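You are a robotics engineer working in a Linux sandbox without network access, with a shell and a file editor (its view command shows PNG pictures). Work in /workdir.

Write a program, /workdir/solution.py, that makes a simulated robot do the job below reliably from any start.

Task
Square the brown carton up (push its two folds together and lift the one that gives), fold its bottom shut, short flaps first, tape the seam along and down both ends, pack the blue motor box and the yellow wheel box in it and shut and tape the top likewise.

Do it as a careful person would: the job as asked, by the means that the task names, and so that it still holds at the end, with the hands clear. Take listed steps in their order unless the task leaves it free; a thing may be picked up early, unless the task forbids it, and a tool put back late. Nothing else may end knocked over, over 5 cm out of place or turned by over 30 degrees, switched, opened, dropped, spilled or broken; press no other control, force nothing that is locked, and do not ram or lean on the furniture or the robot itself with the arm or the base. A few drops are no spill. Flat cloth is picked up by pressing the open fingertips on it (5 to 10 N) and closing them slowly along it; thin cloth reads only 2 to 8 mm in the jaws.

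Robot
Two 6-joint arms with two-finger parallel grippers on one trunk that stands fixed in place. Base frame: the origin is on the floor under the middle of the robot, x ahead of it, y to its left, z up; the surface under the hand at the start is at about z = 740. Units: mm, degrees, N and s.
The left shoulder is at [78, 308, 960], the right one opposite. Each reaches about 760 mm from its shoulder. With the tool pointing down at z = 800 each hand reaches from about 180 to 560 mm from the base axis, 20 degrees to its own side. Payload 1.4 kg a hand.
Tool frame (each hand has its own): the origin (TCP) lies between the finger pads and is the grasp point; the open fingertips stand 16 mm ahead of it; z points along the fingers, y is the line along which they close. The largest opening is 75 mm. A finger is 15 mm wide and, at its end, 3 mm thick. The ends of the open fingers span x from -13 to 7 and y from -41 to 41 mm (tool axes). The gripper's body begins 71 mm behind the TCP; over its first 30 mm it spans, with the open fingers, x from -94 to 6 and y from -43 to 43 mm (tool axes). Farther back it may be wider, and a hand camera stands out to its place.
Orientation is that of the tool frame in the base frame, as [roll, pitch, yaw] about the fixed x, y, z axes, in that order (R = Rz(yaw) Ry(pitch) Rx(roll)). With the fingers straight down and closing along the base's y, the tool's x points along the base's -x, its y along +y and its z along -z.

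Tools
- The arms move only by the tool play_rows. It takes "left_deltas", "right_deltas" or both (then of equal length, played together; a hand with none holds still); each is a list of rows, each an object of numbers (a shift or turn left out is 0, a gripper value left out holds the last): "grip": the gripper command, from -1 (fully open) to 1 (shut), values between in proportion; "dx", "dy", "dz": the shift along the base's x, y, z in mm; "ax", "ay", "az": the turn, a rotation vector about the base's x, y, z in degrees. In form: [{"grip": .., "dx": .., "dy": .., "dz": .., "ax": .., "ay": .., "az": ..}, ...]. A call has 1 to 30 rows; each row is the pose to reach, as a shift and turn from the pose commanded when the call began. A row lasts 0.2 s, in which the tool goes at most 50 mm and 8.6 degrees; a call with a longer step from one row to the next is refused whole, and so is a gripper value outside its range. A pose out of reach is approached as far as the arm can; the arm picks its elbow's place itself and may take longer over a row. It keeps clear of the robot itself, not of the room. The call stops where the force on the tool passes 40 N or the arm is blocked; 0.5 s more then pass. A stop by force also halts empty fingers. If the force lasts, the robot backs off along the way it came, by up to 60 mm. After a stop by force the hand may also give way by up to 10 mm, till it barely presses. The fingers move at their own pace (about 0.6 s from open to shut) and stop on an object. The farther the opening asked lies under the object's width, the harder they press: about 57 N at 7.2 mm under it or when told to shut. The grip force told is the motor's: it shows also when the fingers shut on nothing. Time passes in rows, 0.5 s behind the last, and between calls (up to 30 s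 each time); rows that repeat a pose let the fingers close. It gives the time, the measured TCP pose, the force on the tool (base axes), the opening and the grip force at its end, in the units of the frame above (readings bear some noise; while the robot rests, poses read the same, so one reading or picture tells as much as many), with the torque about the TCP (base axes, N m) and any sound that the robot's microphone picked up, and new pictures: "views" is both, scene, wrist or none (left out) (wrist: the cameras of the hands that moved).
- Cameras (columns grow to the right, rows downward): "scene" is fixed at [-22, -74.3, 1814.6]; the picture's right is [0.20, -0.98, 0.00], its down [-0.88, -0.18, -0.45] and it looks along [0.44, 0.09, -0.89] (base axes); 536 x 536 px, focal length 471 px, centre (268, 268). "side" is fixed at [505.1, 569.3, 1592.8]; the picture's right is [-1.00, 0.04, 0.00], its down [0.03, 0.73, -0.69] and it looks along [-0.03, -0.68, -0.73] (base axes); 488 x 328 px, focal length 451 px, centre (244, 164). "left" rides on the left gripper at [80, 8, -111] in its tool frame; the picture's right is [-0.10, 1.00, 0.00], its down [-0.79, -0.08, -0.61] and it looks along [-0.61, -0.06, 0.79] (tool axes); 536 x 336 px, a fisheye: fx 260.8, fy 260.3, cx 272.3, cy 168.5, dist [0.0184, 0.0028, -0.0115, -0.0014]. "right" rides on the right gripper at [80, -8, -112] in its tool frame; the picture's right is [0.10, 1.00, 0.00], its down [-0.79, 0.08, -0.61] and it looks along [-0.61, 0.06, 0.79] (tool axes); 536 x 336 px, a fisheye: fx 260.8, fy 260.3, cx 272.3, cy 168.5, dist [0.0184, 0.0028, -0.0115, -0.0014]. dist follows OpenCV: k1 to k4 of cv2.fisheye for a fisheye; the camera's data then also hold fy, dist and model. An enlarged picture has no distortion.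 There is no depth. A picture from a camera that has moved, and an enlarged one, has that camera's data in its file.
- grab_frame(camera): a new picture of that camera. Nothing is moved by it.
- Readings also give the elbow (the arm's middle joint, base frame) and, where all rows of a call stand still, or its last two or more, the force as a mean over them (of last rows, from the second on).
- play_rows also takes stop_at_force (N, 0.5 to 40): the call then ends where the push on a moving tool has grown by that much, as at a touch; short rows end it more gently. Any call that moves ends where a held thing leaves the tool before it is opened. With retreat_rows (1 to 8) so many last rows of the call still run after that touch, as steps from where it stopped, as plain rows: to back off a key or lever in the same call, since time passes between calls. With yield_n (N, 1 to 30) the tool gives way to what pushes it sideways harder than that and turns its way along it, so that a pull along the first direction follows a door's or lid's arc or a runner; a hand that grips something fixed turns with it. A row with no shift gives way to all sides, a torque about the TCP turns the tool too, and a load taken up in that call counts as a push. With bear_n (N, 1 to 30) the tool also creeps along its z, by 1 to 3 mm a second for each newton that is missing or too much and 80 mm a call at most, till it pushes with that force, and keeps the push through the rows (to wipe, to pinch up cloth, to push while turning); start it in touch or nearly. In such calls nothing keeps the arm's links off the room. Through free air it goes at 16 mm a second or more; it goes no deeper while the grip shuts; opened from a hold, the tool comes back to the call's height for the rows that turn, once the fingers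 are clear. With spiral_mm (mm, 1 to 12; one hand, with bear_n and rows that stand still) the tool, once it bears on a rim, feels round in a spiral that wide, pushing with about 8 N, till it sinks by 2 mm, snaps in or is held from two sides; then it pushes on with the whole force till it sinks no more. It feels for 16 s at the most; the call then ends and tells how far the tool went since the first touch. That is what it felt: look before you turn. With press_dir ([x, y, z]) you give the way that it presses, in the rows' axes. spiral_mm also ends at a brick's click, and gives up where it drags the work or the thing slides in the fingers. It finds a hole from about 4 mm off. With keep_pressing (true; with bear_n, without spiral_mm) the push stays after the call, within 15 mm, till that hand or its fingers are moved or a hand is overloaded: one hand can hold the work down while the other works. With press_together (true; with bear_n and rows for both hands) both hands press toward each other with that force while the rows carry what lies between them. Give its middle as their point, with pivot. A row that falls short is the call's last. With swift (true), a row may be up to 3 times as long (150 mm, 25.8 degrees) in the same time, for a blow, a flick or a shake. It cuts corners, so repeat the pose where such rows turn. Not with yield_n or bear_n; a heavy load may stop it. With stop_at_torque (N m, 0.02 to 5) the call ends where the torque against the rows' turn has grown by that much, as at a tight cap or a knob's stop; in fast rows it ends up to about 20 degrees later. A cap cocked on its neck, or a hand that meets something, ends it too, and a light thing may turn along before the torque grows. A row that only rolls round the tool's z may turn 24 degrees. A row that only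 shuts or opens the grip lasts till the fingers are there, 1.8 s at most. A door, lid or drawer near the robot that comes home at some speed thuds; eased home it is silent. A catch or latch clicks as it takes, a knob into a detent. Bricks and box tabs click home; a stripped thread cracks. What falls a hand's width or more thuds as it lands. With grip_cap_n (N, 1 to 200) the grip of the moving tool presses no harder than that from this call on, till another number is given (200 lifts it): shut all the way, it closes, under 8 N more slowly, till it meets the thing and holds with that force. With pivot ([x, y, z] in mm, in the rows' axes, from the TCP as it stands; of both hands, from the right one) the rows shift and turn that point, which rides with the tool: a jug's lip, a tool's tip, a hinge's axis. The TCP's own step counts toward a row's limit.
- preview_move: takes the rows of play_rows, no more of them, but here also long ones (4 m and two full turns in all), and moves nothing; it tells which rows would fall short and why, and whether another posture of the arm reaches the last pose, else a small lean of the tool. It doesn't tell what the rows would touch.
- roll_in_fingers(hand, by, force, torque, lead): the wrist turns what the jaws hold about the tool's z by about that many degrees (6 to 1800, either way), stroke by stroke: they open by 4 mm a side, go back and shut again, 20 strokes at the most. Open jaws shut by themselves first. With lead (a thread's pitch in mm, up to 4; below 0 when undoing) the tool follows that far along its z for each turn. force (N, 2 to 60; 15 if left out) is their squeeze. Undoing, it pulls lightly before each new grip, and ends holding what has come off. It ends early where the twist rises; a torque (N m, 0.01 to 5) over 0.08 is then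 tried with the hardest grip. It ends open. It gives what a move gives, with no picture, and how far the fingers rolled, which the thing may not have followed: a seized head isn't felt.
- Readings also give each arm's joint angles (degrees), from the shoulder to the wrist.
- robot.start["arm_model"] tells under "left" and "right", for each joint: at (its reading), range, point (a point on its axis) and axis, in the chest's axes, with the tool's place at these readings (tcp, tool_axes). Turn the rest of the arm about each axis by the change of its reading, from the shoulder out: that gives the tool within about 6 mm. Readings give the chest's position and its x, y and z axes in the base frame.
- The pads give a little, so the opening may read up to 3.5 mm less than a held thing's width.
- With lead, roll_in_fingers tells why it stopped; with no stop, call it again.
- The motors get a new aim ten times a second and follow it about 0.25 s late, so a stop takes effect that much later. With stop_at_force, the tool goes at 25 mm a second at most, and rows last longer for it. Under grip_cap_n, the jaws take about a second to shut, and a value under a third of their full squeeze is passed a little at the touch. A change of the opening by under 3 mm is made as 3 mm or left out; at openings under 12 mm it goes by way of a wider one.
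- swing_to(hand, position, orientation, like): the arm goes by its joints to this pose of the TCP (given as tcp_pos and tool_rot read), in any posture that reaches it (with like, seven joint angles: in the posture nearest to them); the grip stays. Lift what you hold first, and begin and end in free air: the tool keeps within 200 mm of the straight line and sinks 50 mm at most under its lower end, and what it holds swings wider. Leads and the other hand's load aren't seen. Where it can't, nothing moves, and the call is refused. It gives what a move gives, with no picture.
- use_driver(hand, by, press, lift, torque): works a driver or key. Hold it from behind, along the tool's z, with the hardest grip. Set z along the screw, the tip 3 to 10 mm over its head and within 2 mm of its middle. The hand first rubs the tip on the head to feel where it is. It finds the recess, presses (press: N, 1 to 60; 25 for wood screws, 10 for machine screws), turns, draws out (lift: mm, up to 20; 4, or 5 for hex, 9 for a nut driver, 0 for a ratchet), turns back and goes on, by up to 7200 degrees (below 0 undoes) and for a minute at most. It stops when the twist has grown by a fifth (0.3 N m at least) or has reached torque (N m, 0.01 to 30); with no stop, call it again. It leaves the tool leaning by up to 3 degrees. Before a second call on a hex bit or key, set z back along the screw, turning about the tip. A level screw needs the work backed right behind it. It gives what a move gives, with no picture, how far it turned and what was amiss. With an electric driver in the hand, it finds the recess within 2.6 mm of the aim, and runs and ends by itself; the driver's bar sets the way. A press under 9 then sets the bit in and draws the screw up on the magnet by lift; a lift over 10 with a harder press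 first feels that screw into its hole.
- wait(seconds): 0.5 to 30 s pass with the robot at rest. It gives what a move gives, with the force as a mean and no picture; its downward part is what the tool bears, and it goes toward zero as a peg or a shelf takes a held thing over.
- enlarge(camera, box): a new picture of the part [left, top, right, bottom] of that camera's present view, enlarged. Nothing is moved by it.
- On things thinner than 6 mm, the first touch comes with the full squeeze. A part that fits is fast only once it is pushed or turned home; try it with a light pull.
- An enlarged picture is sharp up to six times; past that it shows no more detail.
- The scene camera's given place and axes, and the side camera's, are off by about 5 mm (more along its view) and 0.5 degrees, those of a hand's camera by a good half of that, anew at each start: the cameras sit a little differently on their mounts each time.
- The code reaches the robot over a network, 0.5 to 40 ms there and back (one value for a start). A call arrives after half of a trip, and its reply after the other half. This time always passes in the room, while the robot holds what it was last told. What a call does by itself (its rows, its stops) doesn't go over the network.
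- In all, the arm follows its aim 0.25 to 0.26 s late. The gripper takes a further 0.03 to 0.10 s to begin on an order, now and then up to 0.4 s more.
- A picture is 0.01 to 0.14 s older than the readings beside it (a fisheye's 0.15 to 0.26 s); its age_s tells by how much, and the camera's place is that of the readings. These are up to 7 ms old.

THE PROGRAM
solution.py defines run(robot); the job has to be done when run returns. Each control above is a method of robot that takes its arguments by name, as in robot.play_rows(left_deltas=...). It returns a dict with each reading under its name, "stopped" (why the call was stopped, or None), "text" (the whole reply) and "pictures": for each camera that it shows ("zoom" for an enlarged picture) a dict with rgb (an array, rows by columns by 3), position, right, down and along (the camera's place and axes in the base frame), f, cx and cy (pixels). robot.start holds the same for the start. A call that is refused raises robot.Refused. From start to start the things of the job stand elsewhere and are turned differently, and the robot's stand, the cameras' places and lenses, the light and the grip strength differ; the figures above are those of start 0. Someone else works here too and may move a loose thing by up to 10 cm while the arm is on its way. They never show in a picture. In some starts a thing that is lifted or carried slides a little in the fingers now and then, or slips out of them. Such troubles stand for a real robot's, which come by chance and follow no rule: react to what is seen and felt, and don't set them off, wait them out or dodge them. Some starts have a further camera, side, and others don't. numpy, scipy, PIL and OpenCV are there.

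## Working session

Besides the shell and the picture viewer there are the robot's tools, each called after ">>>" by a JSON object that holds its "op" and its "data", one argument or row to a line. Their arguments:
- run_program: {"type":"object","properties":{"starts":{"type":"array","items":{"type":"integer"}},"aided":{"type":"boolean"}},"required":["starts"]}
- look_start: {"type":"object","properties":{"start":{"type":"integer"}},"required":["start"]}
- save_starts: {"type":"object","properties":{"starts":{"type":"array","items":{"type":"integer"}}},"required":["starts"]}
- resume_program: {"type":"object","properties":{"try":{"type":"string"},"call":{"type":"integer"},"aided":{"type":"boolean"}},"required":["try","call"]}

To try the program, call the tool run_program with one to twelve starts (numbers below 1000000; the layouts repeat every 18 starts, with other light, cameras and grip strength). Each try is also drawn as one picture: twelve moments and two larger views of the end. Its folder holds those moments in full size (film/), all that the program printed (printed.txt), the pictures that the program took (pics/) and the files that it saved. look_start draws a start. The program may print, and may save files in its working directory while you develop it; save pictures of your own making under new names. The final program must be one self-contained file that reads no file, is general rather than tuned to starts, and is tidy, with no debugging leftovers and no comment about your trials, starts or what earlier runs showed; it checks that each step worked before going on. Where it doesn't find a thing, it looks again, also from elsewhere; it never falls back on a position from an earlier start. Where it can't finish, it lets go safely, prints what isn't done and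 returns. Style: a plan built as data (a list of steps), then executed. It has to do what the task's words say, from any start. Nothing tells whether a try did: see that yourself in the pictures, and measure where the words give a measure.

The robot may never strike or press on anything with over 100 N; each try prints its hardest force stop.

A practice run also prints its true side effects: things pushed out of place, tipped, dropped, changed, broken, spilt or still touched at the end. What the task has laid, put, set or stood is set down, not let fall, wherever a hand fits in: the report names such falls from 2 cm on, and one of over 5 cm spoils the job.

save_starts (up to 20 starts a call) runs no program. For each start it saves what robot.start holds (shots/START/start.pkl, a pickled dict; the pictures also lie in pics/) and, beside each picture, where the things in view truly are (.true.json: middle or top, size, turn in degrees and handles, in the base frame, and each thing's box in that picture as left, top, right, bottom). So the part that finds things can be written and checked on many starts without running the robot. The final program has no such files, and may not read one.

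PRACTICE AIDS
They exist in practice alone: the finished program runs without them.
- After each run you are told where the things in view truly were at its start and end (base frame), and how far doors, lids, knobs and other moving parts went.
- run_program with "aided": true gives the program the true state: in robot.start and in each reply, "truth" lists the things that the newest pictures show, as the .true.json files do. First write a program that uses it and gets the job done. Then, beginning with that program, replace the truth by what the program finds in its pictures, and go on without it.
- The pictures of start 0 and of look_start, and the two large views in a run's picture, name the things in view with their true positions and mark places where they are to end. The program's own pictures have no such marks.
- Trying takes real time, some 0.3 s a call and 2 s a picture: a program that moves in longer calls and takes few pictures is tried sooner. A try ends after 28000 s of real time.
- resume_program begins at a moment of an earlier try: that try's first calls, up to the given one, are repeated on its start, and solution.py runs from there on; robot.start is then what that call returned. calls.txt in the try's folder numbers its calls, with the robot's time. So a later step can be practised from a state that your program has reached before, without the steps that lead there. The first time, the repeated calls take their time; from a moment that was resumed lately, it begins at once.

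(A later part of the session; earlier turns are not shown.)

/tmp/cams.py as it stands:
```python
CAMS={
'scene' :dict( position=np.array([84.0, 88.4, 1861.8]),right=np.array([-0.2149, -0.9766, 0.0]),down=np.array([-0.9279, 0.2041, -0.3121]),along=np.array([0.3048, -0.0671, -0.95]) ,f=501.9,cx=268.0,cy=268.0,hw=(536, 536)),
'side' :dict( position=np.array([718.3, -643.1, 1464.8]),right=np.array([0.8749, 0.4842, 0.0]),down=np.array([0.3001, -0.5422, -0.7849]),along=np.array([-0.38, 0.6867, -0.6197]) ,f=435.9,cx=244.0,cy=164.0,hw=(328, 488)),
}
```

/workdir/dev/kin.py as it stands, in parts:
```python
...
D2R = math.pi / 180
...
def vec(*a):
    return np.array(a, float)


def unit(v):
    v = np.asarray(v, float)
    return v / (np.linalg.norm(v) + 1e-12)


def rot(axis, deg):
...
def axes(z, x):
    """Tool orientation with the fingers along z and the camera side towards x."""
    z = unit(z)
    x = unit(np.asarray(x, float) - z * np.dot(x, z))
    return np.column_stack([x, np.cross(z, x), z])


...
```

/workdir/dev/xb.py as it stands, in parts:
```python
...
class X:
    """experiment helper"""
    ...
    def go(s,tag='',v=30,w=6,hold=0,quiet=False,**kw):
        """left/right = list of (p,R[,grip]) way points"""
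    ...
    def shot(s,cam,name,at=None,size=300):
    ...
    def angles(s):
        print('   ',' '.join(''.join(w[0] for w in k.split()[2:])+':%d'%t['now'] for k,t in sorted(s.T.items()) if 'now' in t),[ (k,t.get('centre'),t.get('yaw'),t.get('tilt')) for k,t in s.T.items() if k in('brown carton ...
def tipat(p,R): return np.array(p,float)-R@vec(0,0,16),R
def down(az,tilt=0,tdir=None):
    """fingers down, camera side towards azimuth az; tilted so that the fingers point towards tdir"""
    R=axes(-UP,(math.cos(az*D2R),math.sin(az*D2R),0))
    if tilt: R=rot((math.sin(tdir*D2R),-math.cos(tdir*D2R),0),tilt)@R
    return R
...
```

View /workdir/v/a.png

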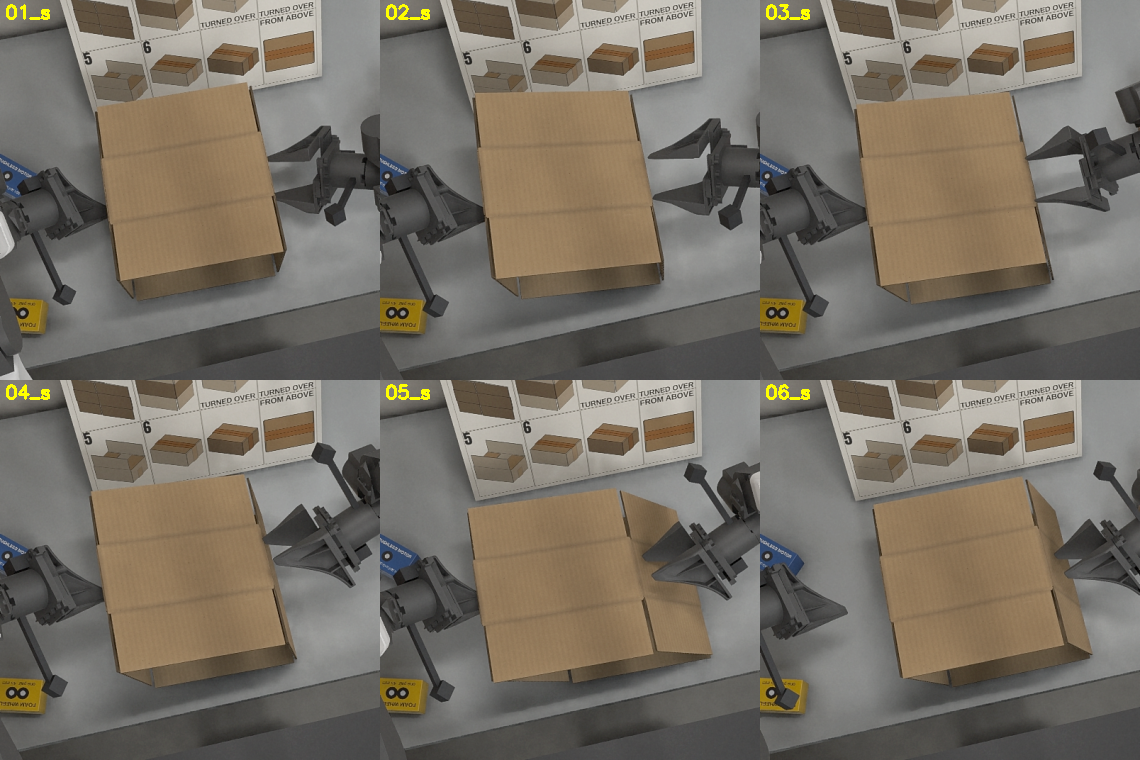

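```bash
cd /workdir; ls dev runs; cat dev/xb.py
```

```text
dev:
cam.py
dv.py
e1.py
e2.py
e3.py
e4.py
e5.py
kin.py
mk.sh
sheet.py
show.py
t2.py
t_kin.py
xb.py

runs:
002_start9
004_start9
005_start9
006_start9
007_start9
008_start9
009_start9
010_start9
011_start9
012_start9
013_start9
from PIL import Image
import json
np.set_printoptions(precision=1,suppress=True,linewidth=170)
class X:
    """experiment helper"""
    def __init__(s,robot,cmd=None):
        s.r=robot; s.last=dict(robot.start); s.n=0
        s.cmd={h:s.pose(h) for h in SIDE}
        if cmd: s.cmd.update(cmd)
        s.T={}
        s.tr(robot.start)
    def tr(s,r):
        if r.get('truth'): s.T={t['name']:t for t in r['truth']}
    def pose(s,h): return np.array(s.last[h+'_tcp_pos'],float),from_rpy(s.last[h+'_tool_rot'])
    def upd(s,r):
        s.last.update(r); s.tr(r); return r
    def st(s,tag,hs=('left','right')):
        o=tag
        for h in hs:
            p,R=s.pose(h)
            o+=f" |{h[0]} p{p} e{p-s.cmd[h][0]} r{rotvec(R@s.cmd[h][1].T)} F{np.array(s.last[h+'_contact_force'])} w{s.last[h+'_width']:.1f}"
        if s.last.get('stopped'): o+=' STOP '+str(s.last['stopped'])[11:110].replace('the force on the tool ','').replace('changed by as much as was asked; the commanded pose now','touch')[:70]
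        snd=[l for l in s.last['text'].split('\n') if not l.startswith(('t:','left_','right_','chest','left joints allow','right joints allow','stopped in')) and l!='taken' and 'times; it has' not in l]
        print(o,*snd)
    def go(s,tag='',v=30,w=6,hold=0,quiet=False,**kw):
        """left/right = list of (p,R[,grip]) way points"""
        W={h:kw.pop(h) for h in SIDE if h in kw}
        W={h:(x if isinstance(x,list) else [x]) for h,x in W.items()}
        cur={h:s.cmd[h] for h in W}; rows={h:[] for h in W}
        for k in range(max(len(x) for x in W.values())):
            T={h:x[min(k,len(x)-1)] for h,x in W.items()}
            T={h:(cur[h][0] if t[0] is None else np.array(t[0],float),cur[h][1] if t[1] is None else t[1],t[2] if len(t)>2 else None) for h,t in T.items()}
            n=max(1,*[int(np.ceil(max(np.linalg.norm(T[h][0]-cur[h][0])/v,np.linalg.norm(rotvec(T[h][1]@cur[h][1].T))/w))) for h in W])
            for h in W:
                rv=rotvec(T[h][1]@cur[h][1].T)
                for i in range(1,n+1): rows[h].append((cur[h][0]+(T[h][0]-cur[h][0])*i/n,from_rotvec(rv*i/n)@cur[h][1],T[h][2]))
                cur[h]=T[h][:2]
        for h in W: rows[h]+=[rows[h][-1]]*hold
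        N=len(rows[h])
        for h in W:
            m=min(((ik(h,p,R)[1],i) for i,(p,R,g) in enumerate(rows[h])))
            if m[0]<0: print('  IK!',tag,h,m,ik(h,*rows[h][m[1]][:2])[0])
        for a in range(0,N,30):
            args={}
            for h in W:
                out=[]
                for p,R,g in rows[h][a:a+30]:
                    d=p-s.cmd[h][0]; rv=rotvec(R@s.cmd[h][1].T)
                    row=dict(zip(('dx','dy','dz','ax','ay','az'),[round(float(x),3) for x in (*d,*rv)]))
                    if g is not None: row['grip']=float(g)
                    out.append(row)
                args[h+'_deltas']=out
            r=s.upd(s.r.play_rows(**args,**kw))
            for h in W: s.cmd[h]=rows[h][a:a+30][-1][:2]
            if r['stopped'] or 'out of reach' in r['text']:
                if not (quiet and 'as was asked' in str(r['stopped'])): s.st(tag,W)
                for h in (SIDE if 'measured one' in r['text'] else W): s.cmd[h]=s.pose(h)
                return r
        if not quiet: s.st(tag,W)
        return r
    def grip(s,h,g,**kw): return s.go('grip',**{h:(None,None,g)},hold=1,**kw)
    def shot(s,cam,name,at=None,size=300):
        if at is None: r=s.r.grab_frame(camera=cam); p=r['pictures'][cam]
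        else:
            if cam in SIDE: c=s.r.grab_frame(camera=cam)['pictures'][cam]
            else: c=CAMS[cam]
            px,z=project(c,at); hs=size/2*c['f']/z; H,Wd=(c['rgb'].shape[:2] if 'rgb' in c else c['hw'])
            hs=min(hs,H/2-1); px=np.clip(px,[hs,hs],[Wd-hs,H-hs])
            r=s.r.enlarge(camera=cam,box=[int(px[0]-hs),int(px[1]-hs),int(px[0]+hs),int(px[1]+hs)]); p=r['pictures']['zoom']
        s.tr(r); s.n+=1
        Image.fromarray(p['rgb']).save(f'x{s.n:02d}_{name}.png')
        return p
    def ang(s,k='wall'):
        for n,t in s.T.items():
            if k=='wall' and n.endswith((' left wall',' right wall')): return t['now']
            if k=='wall' and n.endswith('back wall'): return 180-t['now']
            if n.endswith(k): return t['now']
    def angles(s):
        print('   ',' '.join(''.join(w[0] for w in k.split()[2:])+':%d'%t['now'] for k,t in sorted(s.T.items()) if 'now' in t),[ (k,t.get('centre'),t.get('yaw'),t.get('tilt')) for k,t in s.T.items() if k in('brown carton',)])
def tipat(p,R): return np.array(p,float)-R@vec(0,0,16),R
def down(az,tilt=0,tdir=None):
    """fingers down, camera side towards azimuth az; tilted so that the fingers point towards tdir"""
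    R=axes(-UP,(math.cos(az*D2R),math.sin(az*D2R),0))
    if tilt: R=rot((math.sin(tdir*D2R),-math.cos(tdir*D2R),0),tilt)@R
    return R
def fit(h,p,R,m=4):
    """tip pose, pitched outward as little as the joints need"""
    p=np.array(p,float); r=unit((p-vec(60,300*SIDE[h],0))*(1,1,0)); ax=np.cross(r,UP)
    for a in range(0,60,2):
        for sg in (1,-1):
            T=tipat(p,rot(ax,a*sg)@R)
            if ik(h,*T)[1]>m: return T
    print('nofit',h,p); return tipat(p,R)
def settle(x,h,p,n=2,**kw):
    """bring the reading onto p"""
    for i in range(n):
        e=np.array(p)-x.pose(h)[0]
        if abs(e[2])<0.5 and np.linalg.norm(e)<2: break
        x.go('s',**{h:(x.cmd[h][0]+e,None)},quiet=True,**kw)
def ctr(x):
    """flat carton: y of the left fold, x of wall"""
    for n,off in (('brown carton',120),('brown carton left wall',85),('brown carton back wall',290),('brown carton right wall',325)):
        if n in x.T: c=x.T[n]['centre']; return c[0],c[1]+off
```

```bash
cd /workdir; cat dev/kin.py dev/cam.py dev/mk.sh dev/show.py dev/dv.py; cat dev/e3.py; cat dev/e5.py
```

```text
import math
import numpy as np
from scipy.spatial.transform import Rotation

D2R = math.pi / 180
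UP = np.array([0.0, 0.0, 1.0])


def vec(*a):
    return np.array(a, float)


def unit(v):
    v = np.asarray(v, float)
    return v / (np.linalg.norm(v) + 1e-12)


def rot(axis, deg):
    x, y, z = unit(axis)
    c, s = math.cos(deg * D2R), math.sin(deg * D2R)
    k = 1 - c
    return np.array([[c + x * x * k, x * y * k - z * s, x * z * k + y * s],
                     [y * x * k + z * s, c + y * y * k, y * z * k - x * s],
                     [z * x * k - y * s, z * y * k + x * s, c + z * z * k]])


def rotvec(R):
    return Rotation.from_matrix(R).as_rotvec() / D2R


def from_rotvec(v):
    return Rotation.from_rotvec(np.asarray(v, float) * D2R).as_matrix()


def from_rpy(a):
    return Rotation.from_euler('xyz', a, degrees=True).as_matrix()


def to_rpy(R):
    return Rotation.from_matrix(R).as_euler('xyz', degrees=True)


def axes(z, x):
    """Tool orientation with the fingers along z and the camera side towards x."""
    z = unit(z)
    x = unit(np.asarray(x, float) - z * np.dot(x, z))
    return np.column_stack([x, np.cross(z, x), z])


SIDE = {'left': 1.0, 'right': -1.0}
LO = vec(-148, -88, 2, -88, 2, -118)
HI = vec(173, 118, 175, 88, 178, 118)
L_UP, L_FORE, A_FORE, L_WRIST, L_TOOL, X_TOOL = 264.0, 252.2, 13.76, 74.0, 166.1, 44.5


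def fk(hand, q, links=False):
    s = SIDE[hand]
    az = -s * q[0] * D2R
    r = vec(math.cos(az), math.sin(az), 0)
    t = vec(-math.sin(az), math.cos(az), 0)
    d = lambda a: r * math.sin(a * D2R) + UP * math.cos(a * D2R)
    sh = vec(60, 300 * s, 960) + 20 * r
    el = sh + L_UP * d(q[1])
    w1 = el + L_FORE * d(q[1] + q[2] - A_FORE)
    p = q[1] + q[2] + q[3]
    w2 = w1 + L_WRIST * d(p)
    R = np.column_stack([d(p + 90), t, d(p)])
    R = R @ rot((1, 0, 0), -s * (q[4] - 90)) @ rot((0, 0, 1), -s * q[5])
    tcp = w2 + R @ vec(X_TOOL, 0, L_TOOL)
    return (tcp, R, [sh, el, w1, w2]) if links else (tcp, R)


def ik(hand, p, R):
    """Joint angles (elbow up) for a tool pose and their least distance from a limit, in degrees."""
    s = SIDE[hand]
    w2 = p - R @ vec(X_TOOL, 0, L_TOOL) - vec(60, 300 * s, 960)
    az = math.atan2(w2[1], w2[0])
    r = vec(math.cos(az), math.sin(az), 0)
    t = vec(-math.sin(az), math.cos(az), 0)
    z = R[:, 2]
    lat = math.asin(max(-1, min(1, z @ t))) / D2R
    pitch = math.atan2(z @ r, z[2]) / D2R % 360
    rad = w2 @ r - 20 - L_WRIST * math.sin(pitch * D2R)
    h = w2[2] - L_WRIST * math.cos(pitch * D2R)
    dist = math.hypot(rad, h)
    c = (dist ** 2 - L_UP ** 2 - L_FORE ** 2) / (2 * L_UP * L_FORE)
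    bend = math.acos(max(-1, min(1, c)))
    q1 = (math.atan2(rad, h) - math.atan2(L_FORE * math.sin(bend), L_UP + L_FORE * math.cos(bend))) / D2R
    q2 = bend / D2R + A_FORE
    xn = r * math.cos(pitch * D2R) - UP * math.sin(pitch * D2R)
    roll = math.atan2(np.cross(xn, R[:, 0]) @ z, xn @ R[:, 0]) / D2R
    q = vec(-s * az / D2R, q1, q2, pitch - q1 - q2, 90 + s * lat, -s * roll)
    margin = min((q - LO).min(), (HI - q).min(), (L_UP + L_FORE - dist) * 0.6)
    return q, margin
import cv2


def project(pic, pts):
    """Pixels of base-frame points in a picture, and their depth."""
    d = np.asarray(pts, float) - pic['position']
    x, y, z = d @ pic['right'], d @ pic['down'], d @ pic['along']
    if pic.get('model') == 'fisheye':
        r = np.hypot(x, y) + 1e-9
        a = np.arctan2(r, z)
        k = pic['dist']
        a = a * (1 + k[0] * a ** 2 + k[1] * a ** 4 + k[2] * a ** 6 + k[3] * a ** 8)
        x, y = x * a / r, y * a / r
    else:
        x, y = x / np.maximum(z, 1e-3), y / np.maximum(z, 1e-3)
    return np.stack([pic['cx'] + pic['f'] * x - 0.5, pic['cy'] + pic.get('fy', pic['f']) * y - 0.5], -1), z


def rays(pic, px):
    px = np.asarray(px, float)
    x = (px[..., 0] + 0.5 - pic['cx']) / pic['f']
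    y = (px[..., 1] + 0.5 - pic['cy']) / pic.get('fy', pic['f'])
    z = np.ones_like(x)
    if pic.get('model') == 'fisheye':
        r = np.hypot(x, y) + 1e-9
        a, k = r.copy(), pic['dist']
        for _ in range(8):
            a = r / (1 + k[0] * a ** 2 + k[1] * a ** 4 + k[2] * a ** 6 + k[3] * a ** 8)
        x, y, z = x / r * np.sin(a), y / r * np.sin(a), np.cos(a)
    d = x[..., None] * pic['right'] + y[..., None] * pic['down'] + z[..., None] * pic['along']
    return d / np.linalg.norm(d, axis=-1, keepdims=True)


def on_level(pic, px, z):
    d = rays(pic, px)
    return pic['position'] + d * ((z - pic['position'][2]) / d[..., 2])[..., None]


def sample(pic, pts, image=None):
    px, depth = project(pic, pts)
    px[depth <= 0] = -9
    px = px.astype(np.float32)
    return cv2.remap(pic['rgb'] if image is None else image, px[..., 0], px[..., 1], cv2.INTER_LINEAR)
#!/bin/bash
# mk.sh EXP START
cd /workdir
python3 - <<P > /tmp/cams.py
import pickle
s=pickle.load(open('shots/$2/start.pkl','rb'))
print('CAMS={')
for c in ('scene','side'):
    p=s['pictures'][c]
    print(repr(c),':dict(',','.join(f"{k}=np.array({p[k].tolist()})" for k in ('position','right','down','along')),f",f={p['f']},cx={p['cx']},cy={p['cy']},hw={p['rgb'].shape[:2]}),")
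print('}')
P
cat dev/kin.py dev/cam.py /tmp/cams.py dev/xb.py dev/$1.py > solution.py
exec(open('/workdir/dev/dv.py').read())
d=lastrun(); n=int(sys.argv[1]) if len(sys.argv)>1 else 3; sz=int(sys.argv[2]) if len(sys.argv)>2 else 450
fs=sorted(glob.glob(d+'/x*.png'))
if len(sys.argv)>3: fs=[fs[int(i)-1] for i in sys.argv[3].split(',')]
ims=[]
for f in fs:
    im=np.array(Image.open(f).convert('RGB')); k=sz/max(im.shape[:2]); im=cv2.resize(im,None,fx=k,fy=k,interpolation=cv2.INTER_AREA)
    im=(255*(im/255.)**0.8).astype(np.uint8)
    ims.append(label(im,os.path.basename(f)[1:-4]))
save(grid(ims,n))
import sys,pickle,json,glob,os
exec(open('/workdir/dev/kin.py').read()); exec(open('/workdir/dev/cam.py').read())
from PIL import Image
np.set_printoptions(precision=1,suppress=True,linewidth=170)
def start(i): return pickle.load(open(f'/workdir/shots/{i}/start.pkl','rb'))
def truth(i):
    T={}
    for j in (i,i%18,i%18+18):
        for f in glob.glob(f'/workdir/shots/{j}/pics/*.true.json'):
            for t in json.load(open(f))['things']: T.setdefault(t['name'],t)
    return T
def loadpic(path):
    p=json.load(open(path[:-4]+'.json'))
    for k in ('position','right','down','along','dist'):
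        if k in p: p[k]=np.array(p[k])
    p['rgb']=np.array(Image.open(path).convert('RGB')); return p
def grid(ims,n,size=None):
    if size: ims=[cv2.resize(i,size,interpolation=cv2.INTER_AREA) for i in ims]
    h=max(i.shape[0] for i in ims); w=max(i.shape[1] for i in ims)
    ims=[np.pad(i,((0,h-i.shape[0]),(0,w-i.shape[1]),(0,0))) for i in ims]
    while len(ims)%n: ims.append(ims[0]*0)
    return np.vstack([np.hstack(ims[r:r+n]) for r in range(0,len(ims),n)])
def save(im,name='a'): Image.fromarray(im).save(f'/workdir/v/{name}.png')
def label(im,t): cv2.putText(im,str(t),(5,18),0,0.6,(255,255,0),2); return im
def topview(p,z,x0=-200,x1=1000,y0=-800,y1=800,s=3.0):
    X,Y=np.meshgrid(np.arange(x1,x0,-s),np.arange(y1,y0,-s),indexing='ij')
    im=sample(p,np.stack([X,Y,X*0+z],-1)).copy()
    for x in range(int(np.ceil(x0/100))*100,x1+1,100):
        for y in range(int(np.ceil(y0/100))*100,y1+1,100):
            cv2.circle(im,(int((y1-y)/s),int((x1-x)/s)),2 if (x==0 or y==0) else 1,(255,0,0) if (x==0 or y==0) else (0,255,255),-1)
    return im
def lastrun(k=1): return sorted(glob.glob('/workdir/runs/*'),key=lambda d:int(os.path.basename(d).split('_')[0]))[-k]
def run(robot):
    x=X(robot)
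    def look(): x.shot('scene','s',at=(430,50,800),size=600); x.angles()
    def low(p,R): return np.array(p,float)-R@vec(0,-37.5,16),R
    x.go('a',left=((430,240,900),down(180),1),right=((430,-190,900),down(180),-1),quiet=True)
    RL=down(180,35,-90); RR=down(180,22,90)
    cx,yl=430,205; yr=yl-410
    x.go('b',left=tipat((cx,yl+14,765),RL),right=low((cx,yr-14,765),RR),quiet=True)
    x.go('t',left=tipat((cx,yl+14,735),RL),right=low((cx,yr-14,735),RR),v=6,quiet=True)
    tl,tr=x.pose('left')[0],x.pose('right')[0]
    pl,pr=tl+(0,0,2),tr+(0,0,9.5)
    x.go('u',left=(pl+(0,0,.7),RL),right=(pr+(0,0,.7),RR),quiet=True)
    x.go('in',left=(pl+(0,-20,.7),RL),right=(pr+(0,20,.7),RR),v=4,quiet=True)
    x.go('push',left=[(pl+(0,-28,1),RL),(pl+(0,-48,1),RL)],right=[(pr+(0,30,20),RR),(pr+(0,54,25),RR)],v=5)
    look()
    def cor(a,dy=0,dz=0): return low((430,-35-170*math.cos(a*D2R)+dy,744+170*math.sin(a*D2R)+dz),RR)
    x.go('arc',left=(pl+(0,-25,0),RL),right=cor(25,20,0),v=8); look()
    for a,dy,dz in ((45,5,-5),(65,-3,-15),(85,-5,-26),(102,-3,-30)):
        x.go('arc%d'%a,right=cor(a,dy,dz),v=8)
    look()
    x.go('press',right=cor(102,-3,-40),v=4)
    x.go('lout',left=[(pl+(0,50,10),RL),((400,400,930),down(180))],quiet=True); look()
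    for a in (120,135,150):
        x.go('arc%d'%a,right=cor(a,-3-0.6*(a-102),-40),v=8); look()
    x.go('up',right=[cor(a,-3-0.6*(a-102),-40+(150-a)) for a in (135,120,105,90)],v=10); look()
def run(robot):
    x=X(robot)
    def look(at=(430,70,850),size=600): x.shot('scene','s',at=at,size=size); x.angles()
    C=vec(429,74,829); a=vec(0,1,0); n=vec(1,0,0)
    def chuck(C,phi,gap):
        Q=rot(a,phi); d=Q@unit(n-UP); z=a*math.cos(30*D2R)+d*math.sin(30*D2R); R=axes(z,-d)
        return C-a*(124+gap)-R@vec(7,0,16),R
    RL=axes(unit((0.3,-0.8,-0.5)),(-1,0,0))
    def tail(C,gap): return tipat(C+a*(124+gap),RL)
    x.go('a',right=[((400,-130,960),down(180,20,90),-0.7),(*chuck(C+(0,0,60),0,40),-0.7)],left=[((400,330,930),down(180),1),(*tail(C+(0,0,60),40),1)])
    x.go('b',right=chuck(C,0,25),left=tail(C,25))
    x.go('c',right=chuck(C,0,-11),left=tail(C,-11),v=6); look()
    H=C+(-30,0,92)
    x.go('d',right=chuck(H,0,-11),left=tail(H,-11),v=15); look()
    x.go('e',right=[chuck(H,p,-11) for p in (15,30,45)],left=tail(H,-11),v=15); look()
    x.go('e',right=[chuck(H,p,-11) for p in (60,75,90)],left=tail(H,-11),v=15); look()
    G=vec(H[0],H[1],877)
    x.go('f',right=chuck(G,90,-11),left=tail(G,-11),v=8); look()
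    x.go('g',right=chuck(G,90,40),left=tail(G,40),v=8); look()
    print(x.T)
```

View /workdir/start0/pics/000_scene.png

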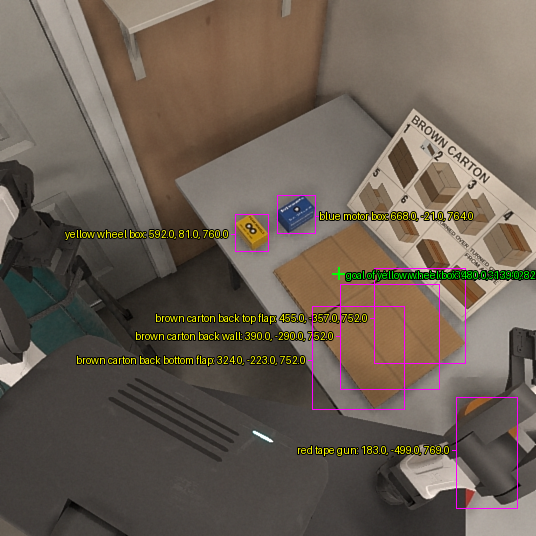

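```bash
cd /workdir; ls runs/013_start9 runs/013_start9/film; cat runs/013_start9/printed.txt | cut -c1-1500; cat runs/012_start9/calls.txt | cut -c1-120; python3 dev/show.py 3 400
```

```text
runs/013_start9:
calls.txt
film
film.png
pics
printed.txt
solution.py
x01_s.png
x02_s.png
x03_s.png
x04_s.png
x05_s.png
x06_s.png

runs/013_start9/film:
00_0s.png
01_6s.png
02_12s.png
03_17s.png
04_23s.png
05_29s.png
06_29s.png
07_35s.png
08_41s.png
09_47s.png
10_53s.png
11_53s.png
a |l p[424.4 251.5 897.7] e[0.2 0.6 0.6] r[ 0.5 -0.2 -0.2] F[0.4 0.3 1.7] w0.0 |r p[ 426.9 -107.1  890.3] e[-0.7  0.3 -0.1] r[ 0.1 -0.3 -0.2] F[ 0.2 -1.3  1.4] w63.9 stops so far: 2, the hardest at 47 N
b |l p[425.3 235.6 838.1] e[ 1.1 -0.3  1. ] r[ 0.2 -0.3 -0.3] F[-0.7  0.7  2.9] w0.0 |r p[426.4 -91.5 831.5] e[-1.2  0.9  1.1] r[ 0.2 -0.2  0.1] F[-2.9 -0.4  3. ] w63.9 stops so far: 2, the hardest at 47 N
c |l p[429.4 209.5 829.9] e[ 5.2  9.6 -7.2] r[ 3.2 -1.5  0.9] F[ 4.  11.8 -1. ] w0.0 |r p[429.5 -61.7 825.8] e[ 1.9 -5.3 -4.6] r[-0.9  0.3 -1.6] F[ -1.1 -10.1   1.1] w63.9 stops so far: 2, the hardest at 47 N
    bbf:0 btf:0 bw:89 fbf:0 ftf:0 lbf:0 ltf:1 lw:90 rbf:0 rtf:0 rw:90 []
d |l p[396.2 203.5 923.9] e[ 2.   3.6 -5.2] r[ 1.9 -0.4  0.7] F[ 2.4  2.9 -2.1] w0.0 |r p[399.8 -57.9 920.9] e[ 2.2 -1.5 -1.5] r[-0.3 -0.5 -0.6] F[ 1.9 -1.1 -1.7] w63.9 stops so far: 2, the hardest at 47 N
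    bbf:0 btf:0 bw:69 fbf:0 ftf:0 lbf:0 ltf:1 lw:110 rbf:0 rtf:0 rw:110 []
e |l p[396.1 203.2 924.4] e[ 1.9  3.3 -4.7] r[ 1.6 -0.3  0.6] F[ 1.7  2.4 -2.4] w0.0 |r p[399.1 -57.3 923.5] e[ 0.1 -0.9  0.6] r[ 0.1 -0.8 -0.5] F[-2.9 -1.5  1.1] w63.9 stops so far: 2, the hardest at 47 N
    bbf:0 btf:0 bw:72 fbf:0 ftf:0 lbf:0 ltf:1 lw:107 rbf:0 rtf:0 rw:107 [('brown carton', [413.0, 50.0, 764.0], -92.0, 10)]
e |l p[396.4 205.3 922.8] e[ 2.2  5.4 -6.3] r[ 2.3 -0.2  1. ] F[-1.1  5.1  0.1] w0.0 |r p[408.5 -55.3 937.7] e[ 8.1  1.1 15.3] r[ 4.7 -2.6 -1.8] F[-0.3 -2.2  7.4] w63.9 stops so far: 2, the hardest at 47 N
    bbf:0 btf:0 bw:69 fbf:0 ftf:0 lbf:0 ltf:1 lw:110 rbf:0 rtf:0 rw:110 [('brown carton', [409.0, 47.0, 762.0], -90.0, 10)]
f |l p[396.  205.3 879.3] e[ 1.8  5.4 -5.8] r[ 2.3 -0.1  0.8] F[-0.1  1.8  0.5] w0.0 |r p[401.5 -55.  888.9] e[ 1.1  1.4 10.5] r[ 2.8 -0.9 -1. ] F[-0.5 -1.2  5.5] w63.6 stops so far: 2, the hardest at 47 N
    bbf:0 btf:0 bw:45 fbf:0 ftf:0 lbf:0 ltf:1 lw:135 rbf:0 rtf:0 rw:135 [('brown carton', [405.0, -14.0, 754.0], -91.0, 6)]
g |l p[394.3 251.5 884.2] e[ 0.1  0.6 -0.9] r[0.2 0.2 0.2] F[-4.2 -4.4 -0.1] w0.0 |r p[ 399.  -107.3  879. ] e[-1.4  0.1  0.6] r[ 0.1 -0.5 -0.2] F[-3.4  0.7  1. ] w63.9 stops so far: 2, the hardest at 47 N
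    bbf:0 btf:0 bw:68 fbf:0 ftf:0 lbf:0 ltf:1 lw:111 rbf:0 rtf:0 rw:111 [('brown carton', [404.0, -12.0, 742.0], -90.0, 0)]
{'brown carton': {'name': 'brown carton', 'centre': [404.0, -12.0, 742.0], 'size': [240.0, 101.0, 4.0], 'yaw': -90.0, 'tilt': 0, 'foot_top_z': [740.0, 743.0]}, 'blue motor box': {'name': 'blue motor box', 'centre': [545.0, 365.0, 764.0], 'size': [85.0, 52.0, 48.0], 'yaw': -132.0, 'tilt': 0, 'foot_top_z': [740.0, 788.0]}, 'brown carton inside': {'name': 'brown carton inside', 'top': [360.0, -11.0, 828.0], 'size': [228.0, 158.0], 'yaw': -90.0}, 'yellow wheel box': {'name': 'yellow wheel box', 'centre': [311.0, 380.0, 760.0], 'size': [75.0, 50.0, 40.0], 'yaw': 75.0, 'tilt': 0, 'foot_top_z': [740.0, 780.0]}, 'brown carton right wall': {'name': 'brown carton right wall', 'centre': [404.0, -102.0, 823.0], 'moves': 'turns', 'axis': [-1.0, 0.01, 0.0], 'pivot': [403.0, -132.0, 743.0], 'now': 111.6, 'shut_open': [90.0, 0.0]}, 'brown carton right bottom flap': {'name': 'brown carton right bottom flap', 'centre': [314.0, -101.0, 823.0], 'handles': [[279.0, -111.0, 798.0]], 'moves': 'turns', 'axis': [0.0, -0.37, -0.93], 'pivot': [357.0, -102.0, 823.0], 'now': -0.0, 'shut_open': [90.0, 0.0]}, 'brown carton right top flap': {'name': 'brown carton right top flap', 'centre': [493.0, -103.0, 823.0], 'handles': [[528.0, -103.0, 823.0]], 'moves': 'turns', 'axis': [0.0, 0.37, 0.93], 'pivot': [450.0, -102.0, 823.0], 'now': -0.0, 'shut_open': [90.0, 0.0]}, 'brown carton left wall': {'name': 'brown carton left wall', 'centre': [406.0, 141.0, 822.0], 'moves': 'turns', 'axis': [-1.0, 0.01, 0.0], 'pivo
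1 3.7 s play_rows
2 5.7 s play_rows
3 7.2 s play_rows
4 7.9 s play_rows
5 9.4 s play_rows
6 11.9 s play_rows
7 11.9 s enlarge
8 13.8 s play_rows
9 13.8 s enlarge
10 15.7 s play_rows
11 17.4 s play_rows
12 19.3 s play_rows
13 21.2 s play_rows
14 21.3 s enlarge
15 22.5 s play_rows
16 25.1 s play_rows
17 25.1 s enlarge
18 26.9 s play_rows
19 26.9 s enlarge
20 28.6 s play_rows
21 28.6 s enlarge
22 30.6 s play_rows
23 30.6 s enlarge
24 35.3 s play_rows
25 35.3 s enlarge
```

View /workdir/v/a.png

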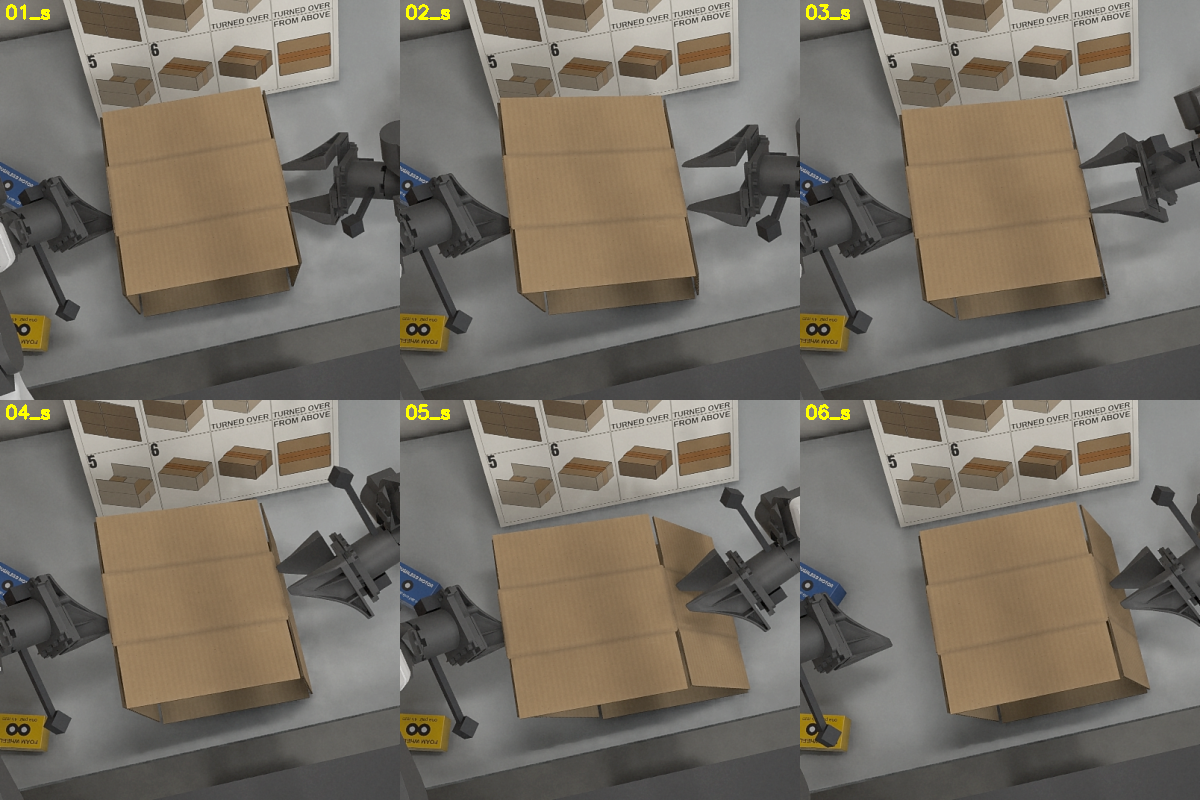

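```bash
cd /workdir; cat > dev/e6.py <<'E'
def run(robot):
    x=X(robot)
    def look(at=(430,70,850),size=600):
        x.shot('side','d',at=at,size=size); T=dict(x.T); x.shot('scene','s',at=at,size=size); x.T={**T,**x.T}; x.angles()
    C=vec(429,74,829); a=vec(0,1,0); n=vec(1,0,0)
    def chuck(C,phi,gap):
        Q=rot(a,phi); d=Q@n; z=a*math.cos(25*D2R)+d*math.sin(25*D2R); R=axes(z,-d)
        return C-a*(124+gap)-R@vec(7,0,16),R
    RL=axes(unit((0.3,-0.8,-0.5)),(-1,0,0))
    def tail(C,gap): return tipat(C+a*(124+gap),RL)
    x.go('a',right=[((400,-130,960),down(180,20,90),-1),(*chuck(C+(0,0,60),0,40),-1)],left=[((400,330,930),down(180),1),(*tail(C+(0,0,60),40),1)])
    x.go('b',right=chuck(C,0,25),left=tail(C,25))
    x.go('c',right=chuck(C,0,-9),left=tail(C,-9),v=6); look()
    for h in (15,30,50):
        H=C+(0,0,h)
        x.go('d',right=chuck(H,0,-9),left=tail(H,-9),v=10); look()
    H=C+(-30,0,92)
    x.go('d',right=chuck(H,0,-9),left=tail(H,-9),v=15)
    x.go('e',right=[chuck(H,p,-9) for p in (15,30,45)],left=tail(H,-9),v=15); look()
    x.go('e',right=[chuck(H,p,-9) for p in (60,75,90)],left=tail(H,-9),v=15); look()
    G=vec(H[0],H[1],877)
    x.go('f',right=chuck(G,90,-9),left=tail(G,-9),v=8)
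    x.go('g',right=chuck(G,90,40),left=tail(G,40),v=8); look()
E
dev/mk.sh e6 9
```

```text
(no output)
```

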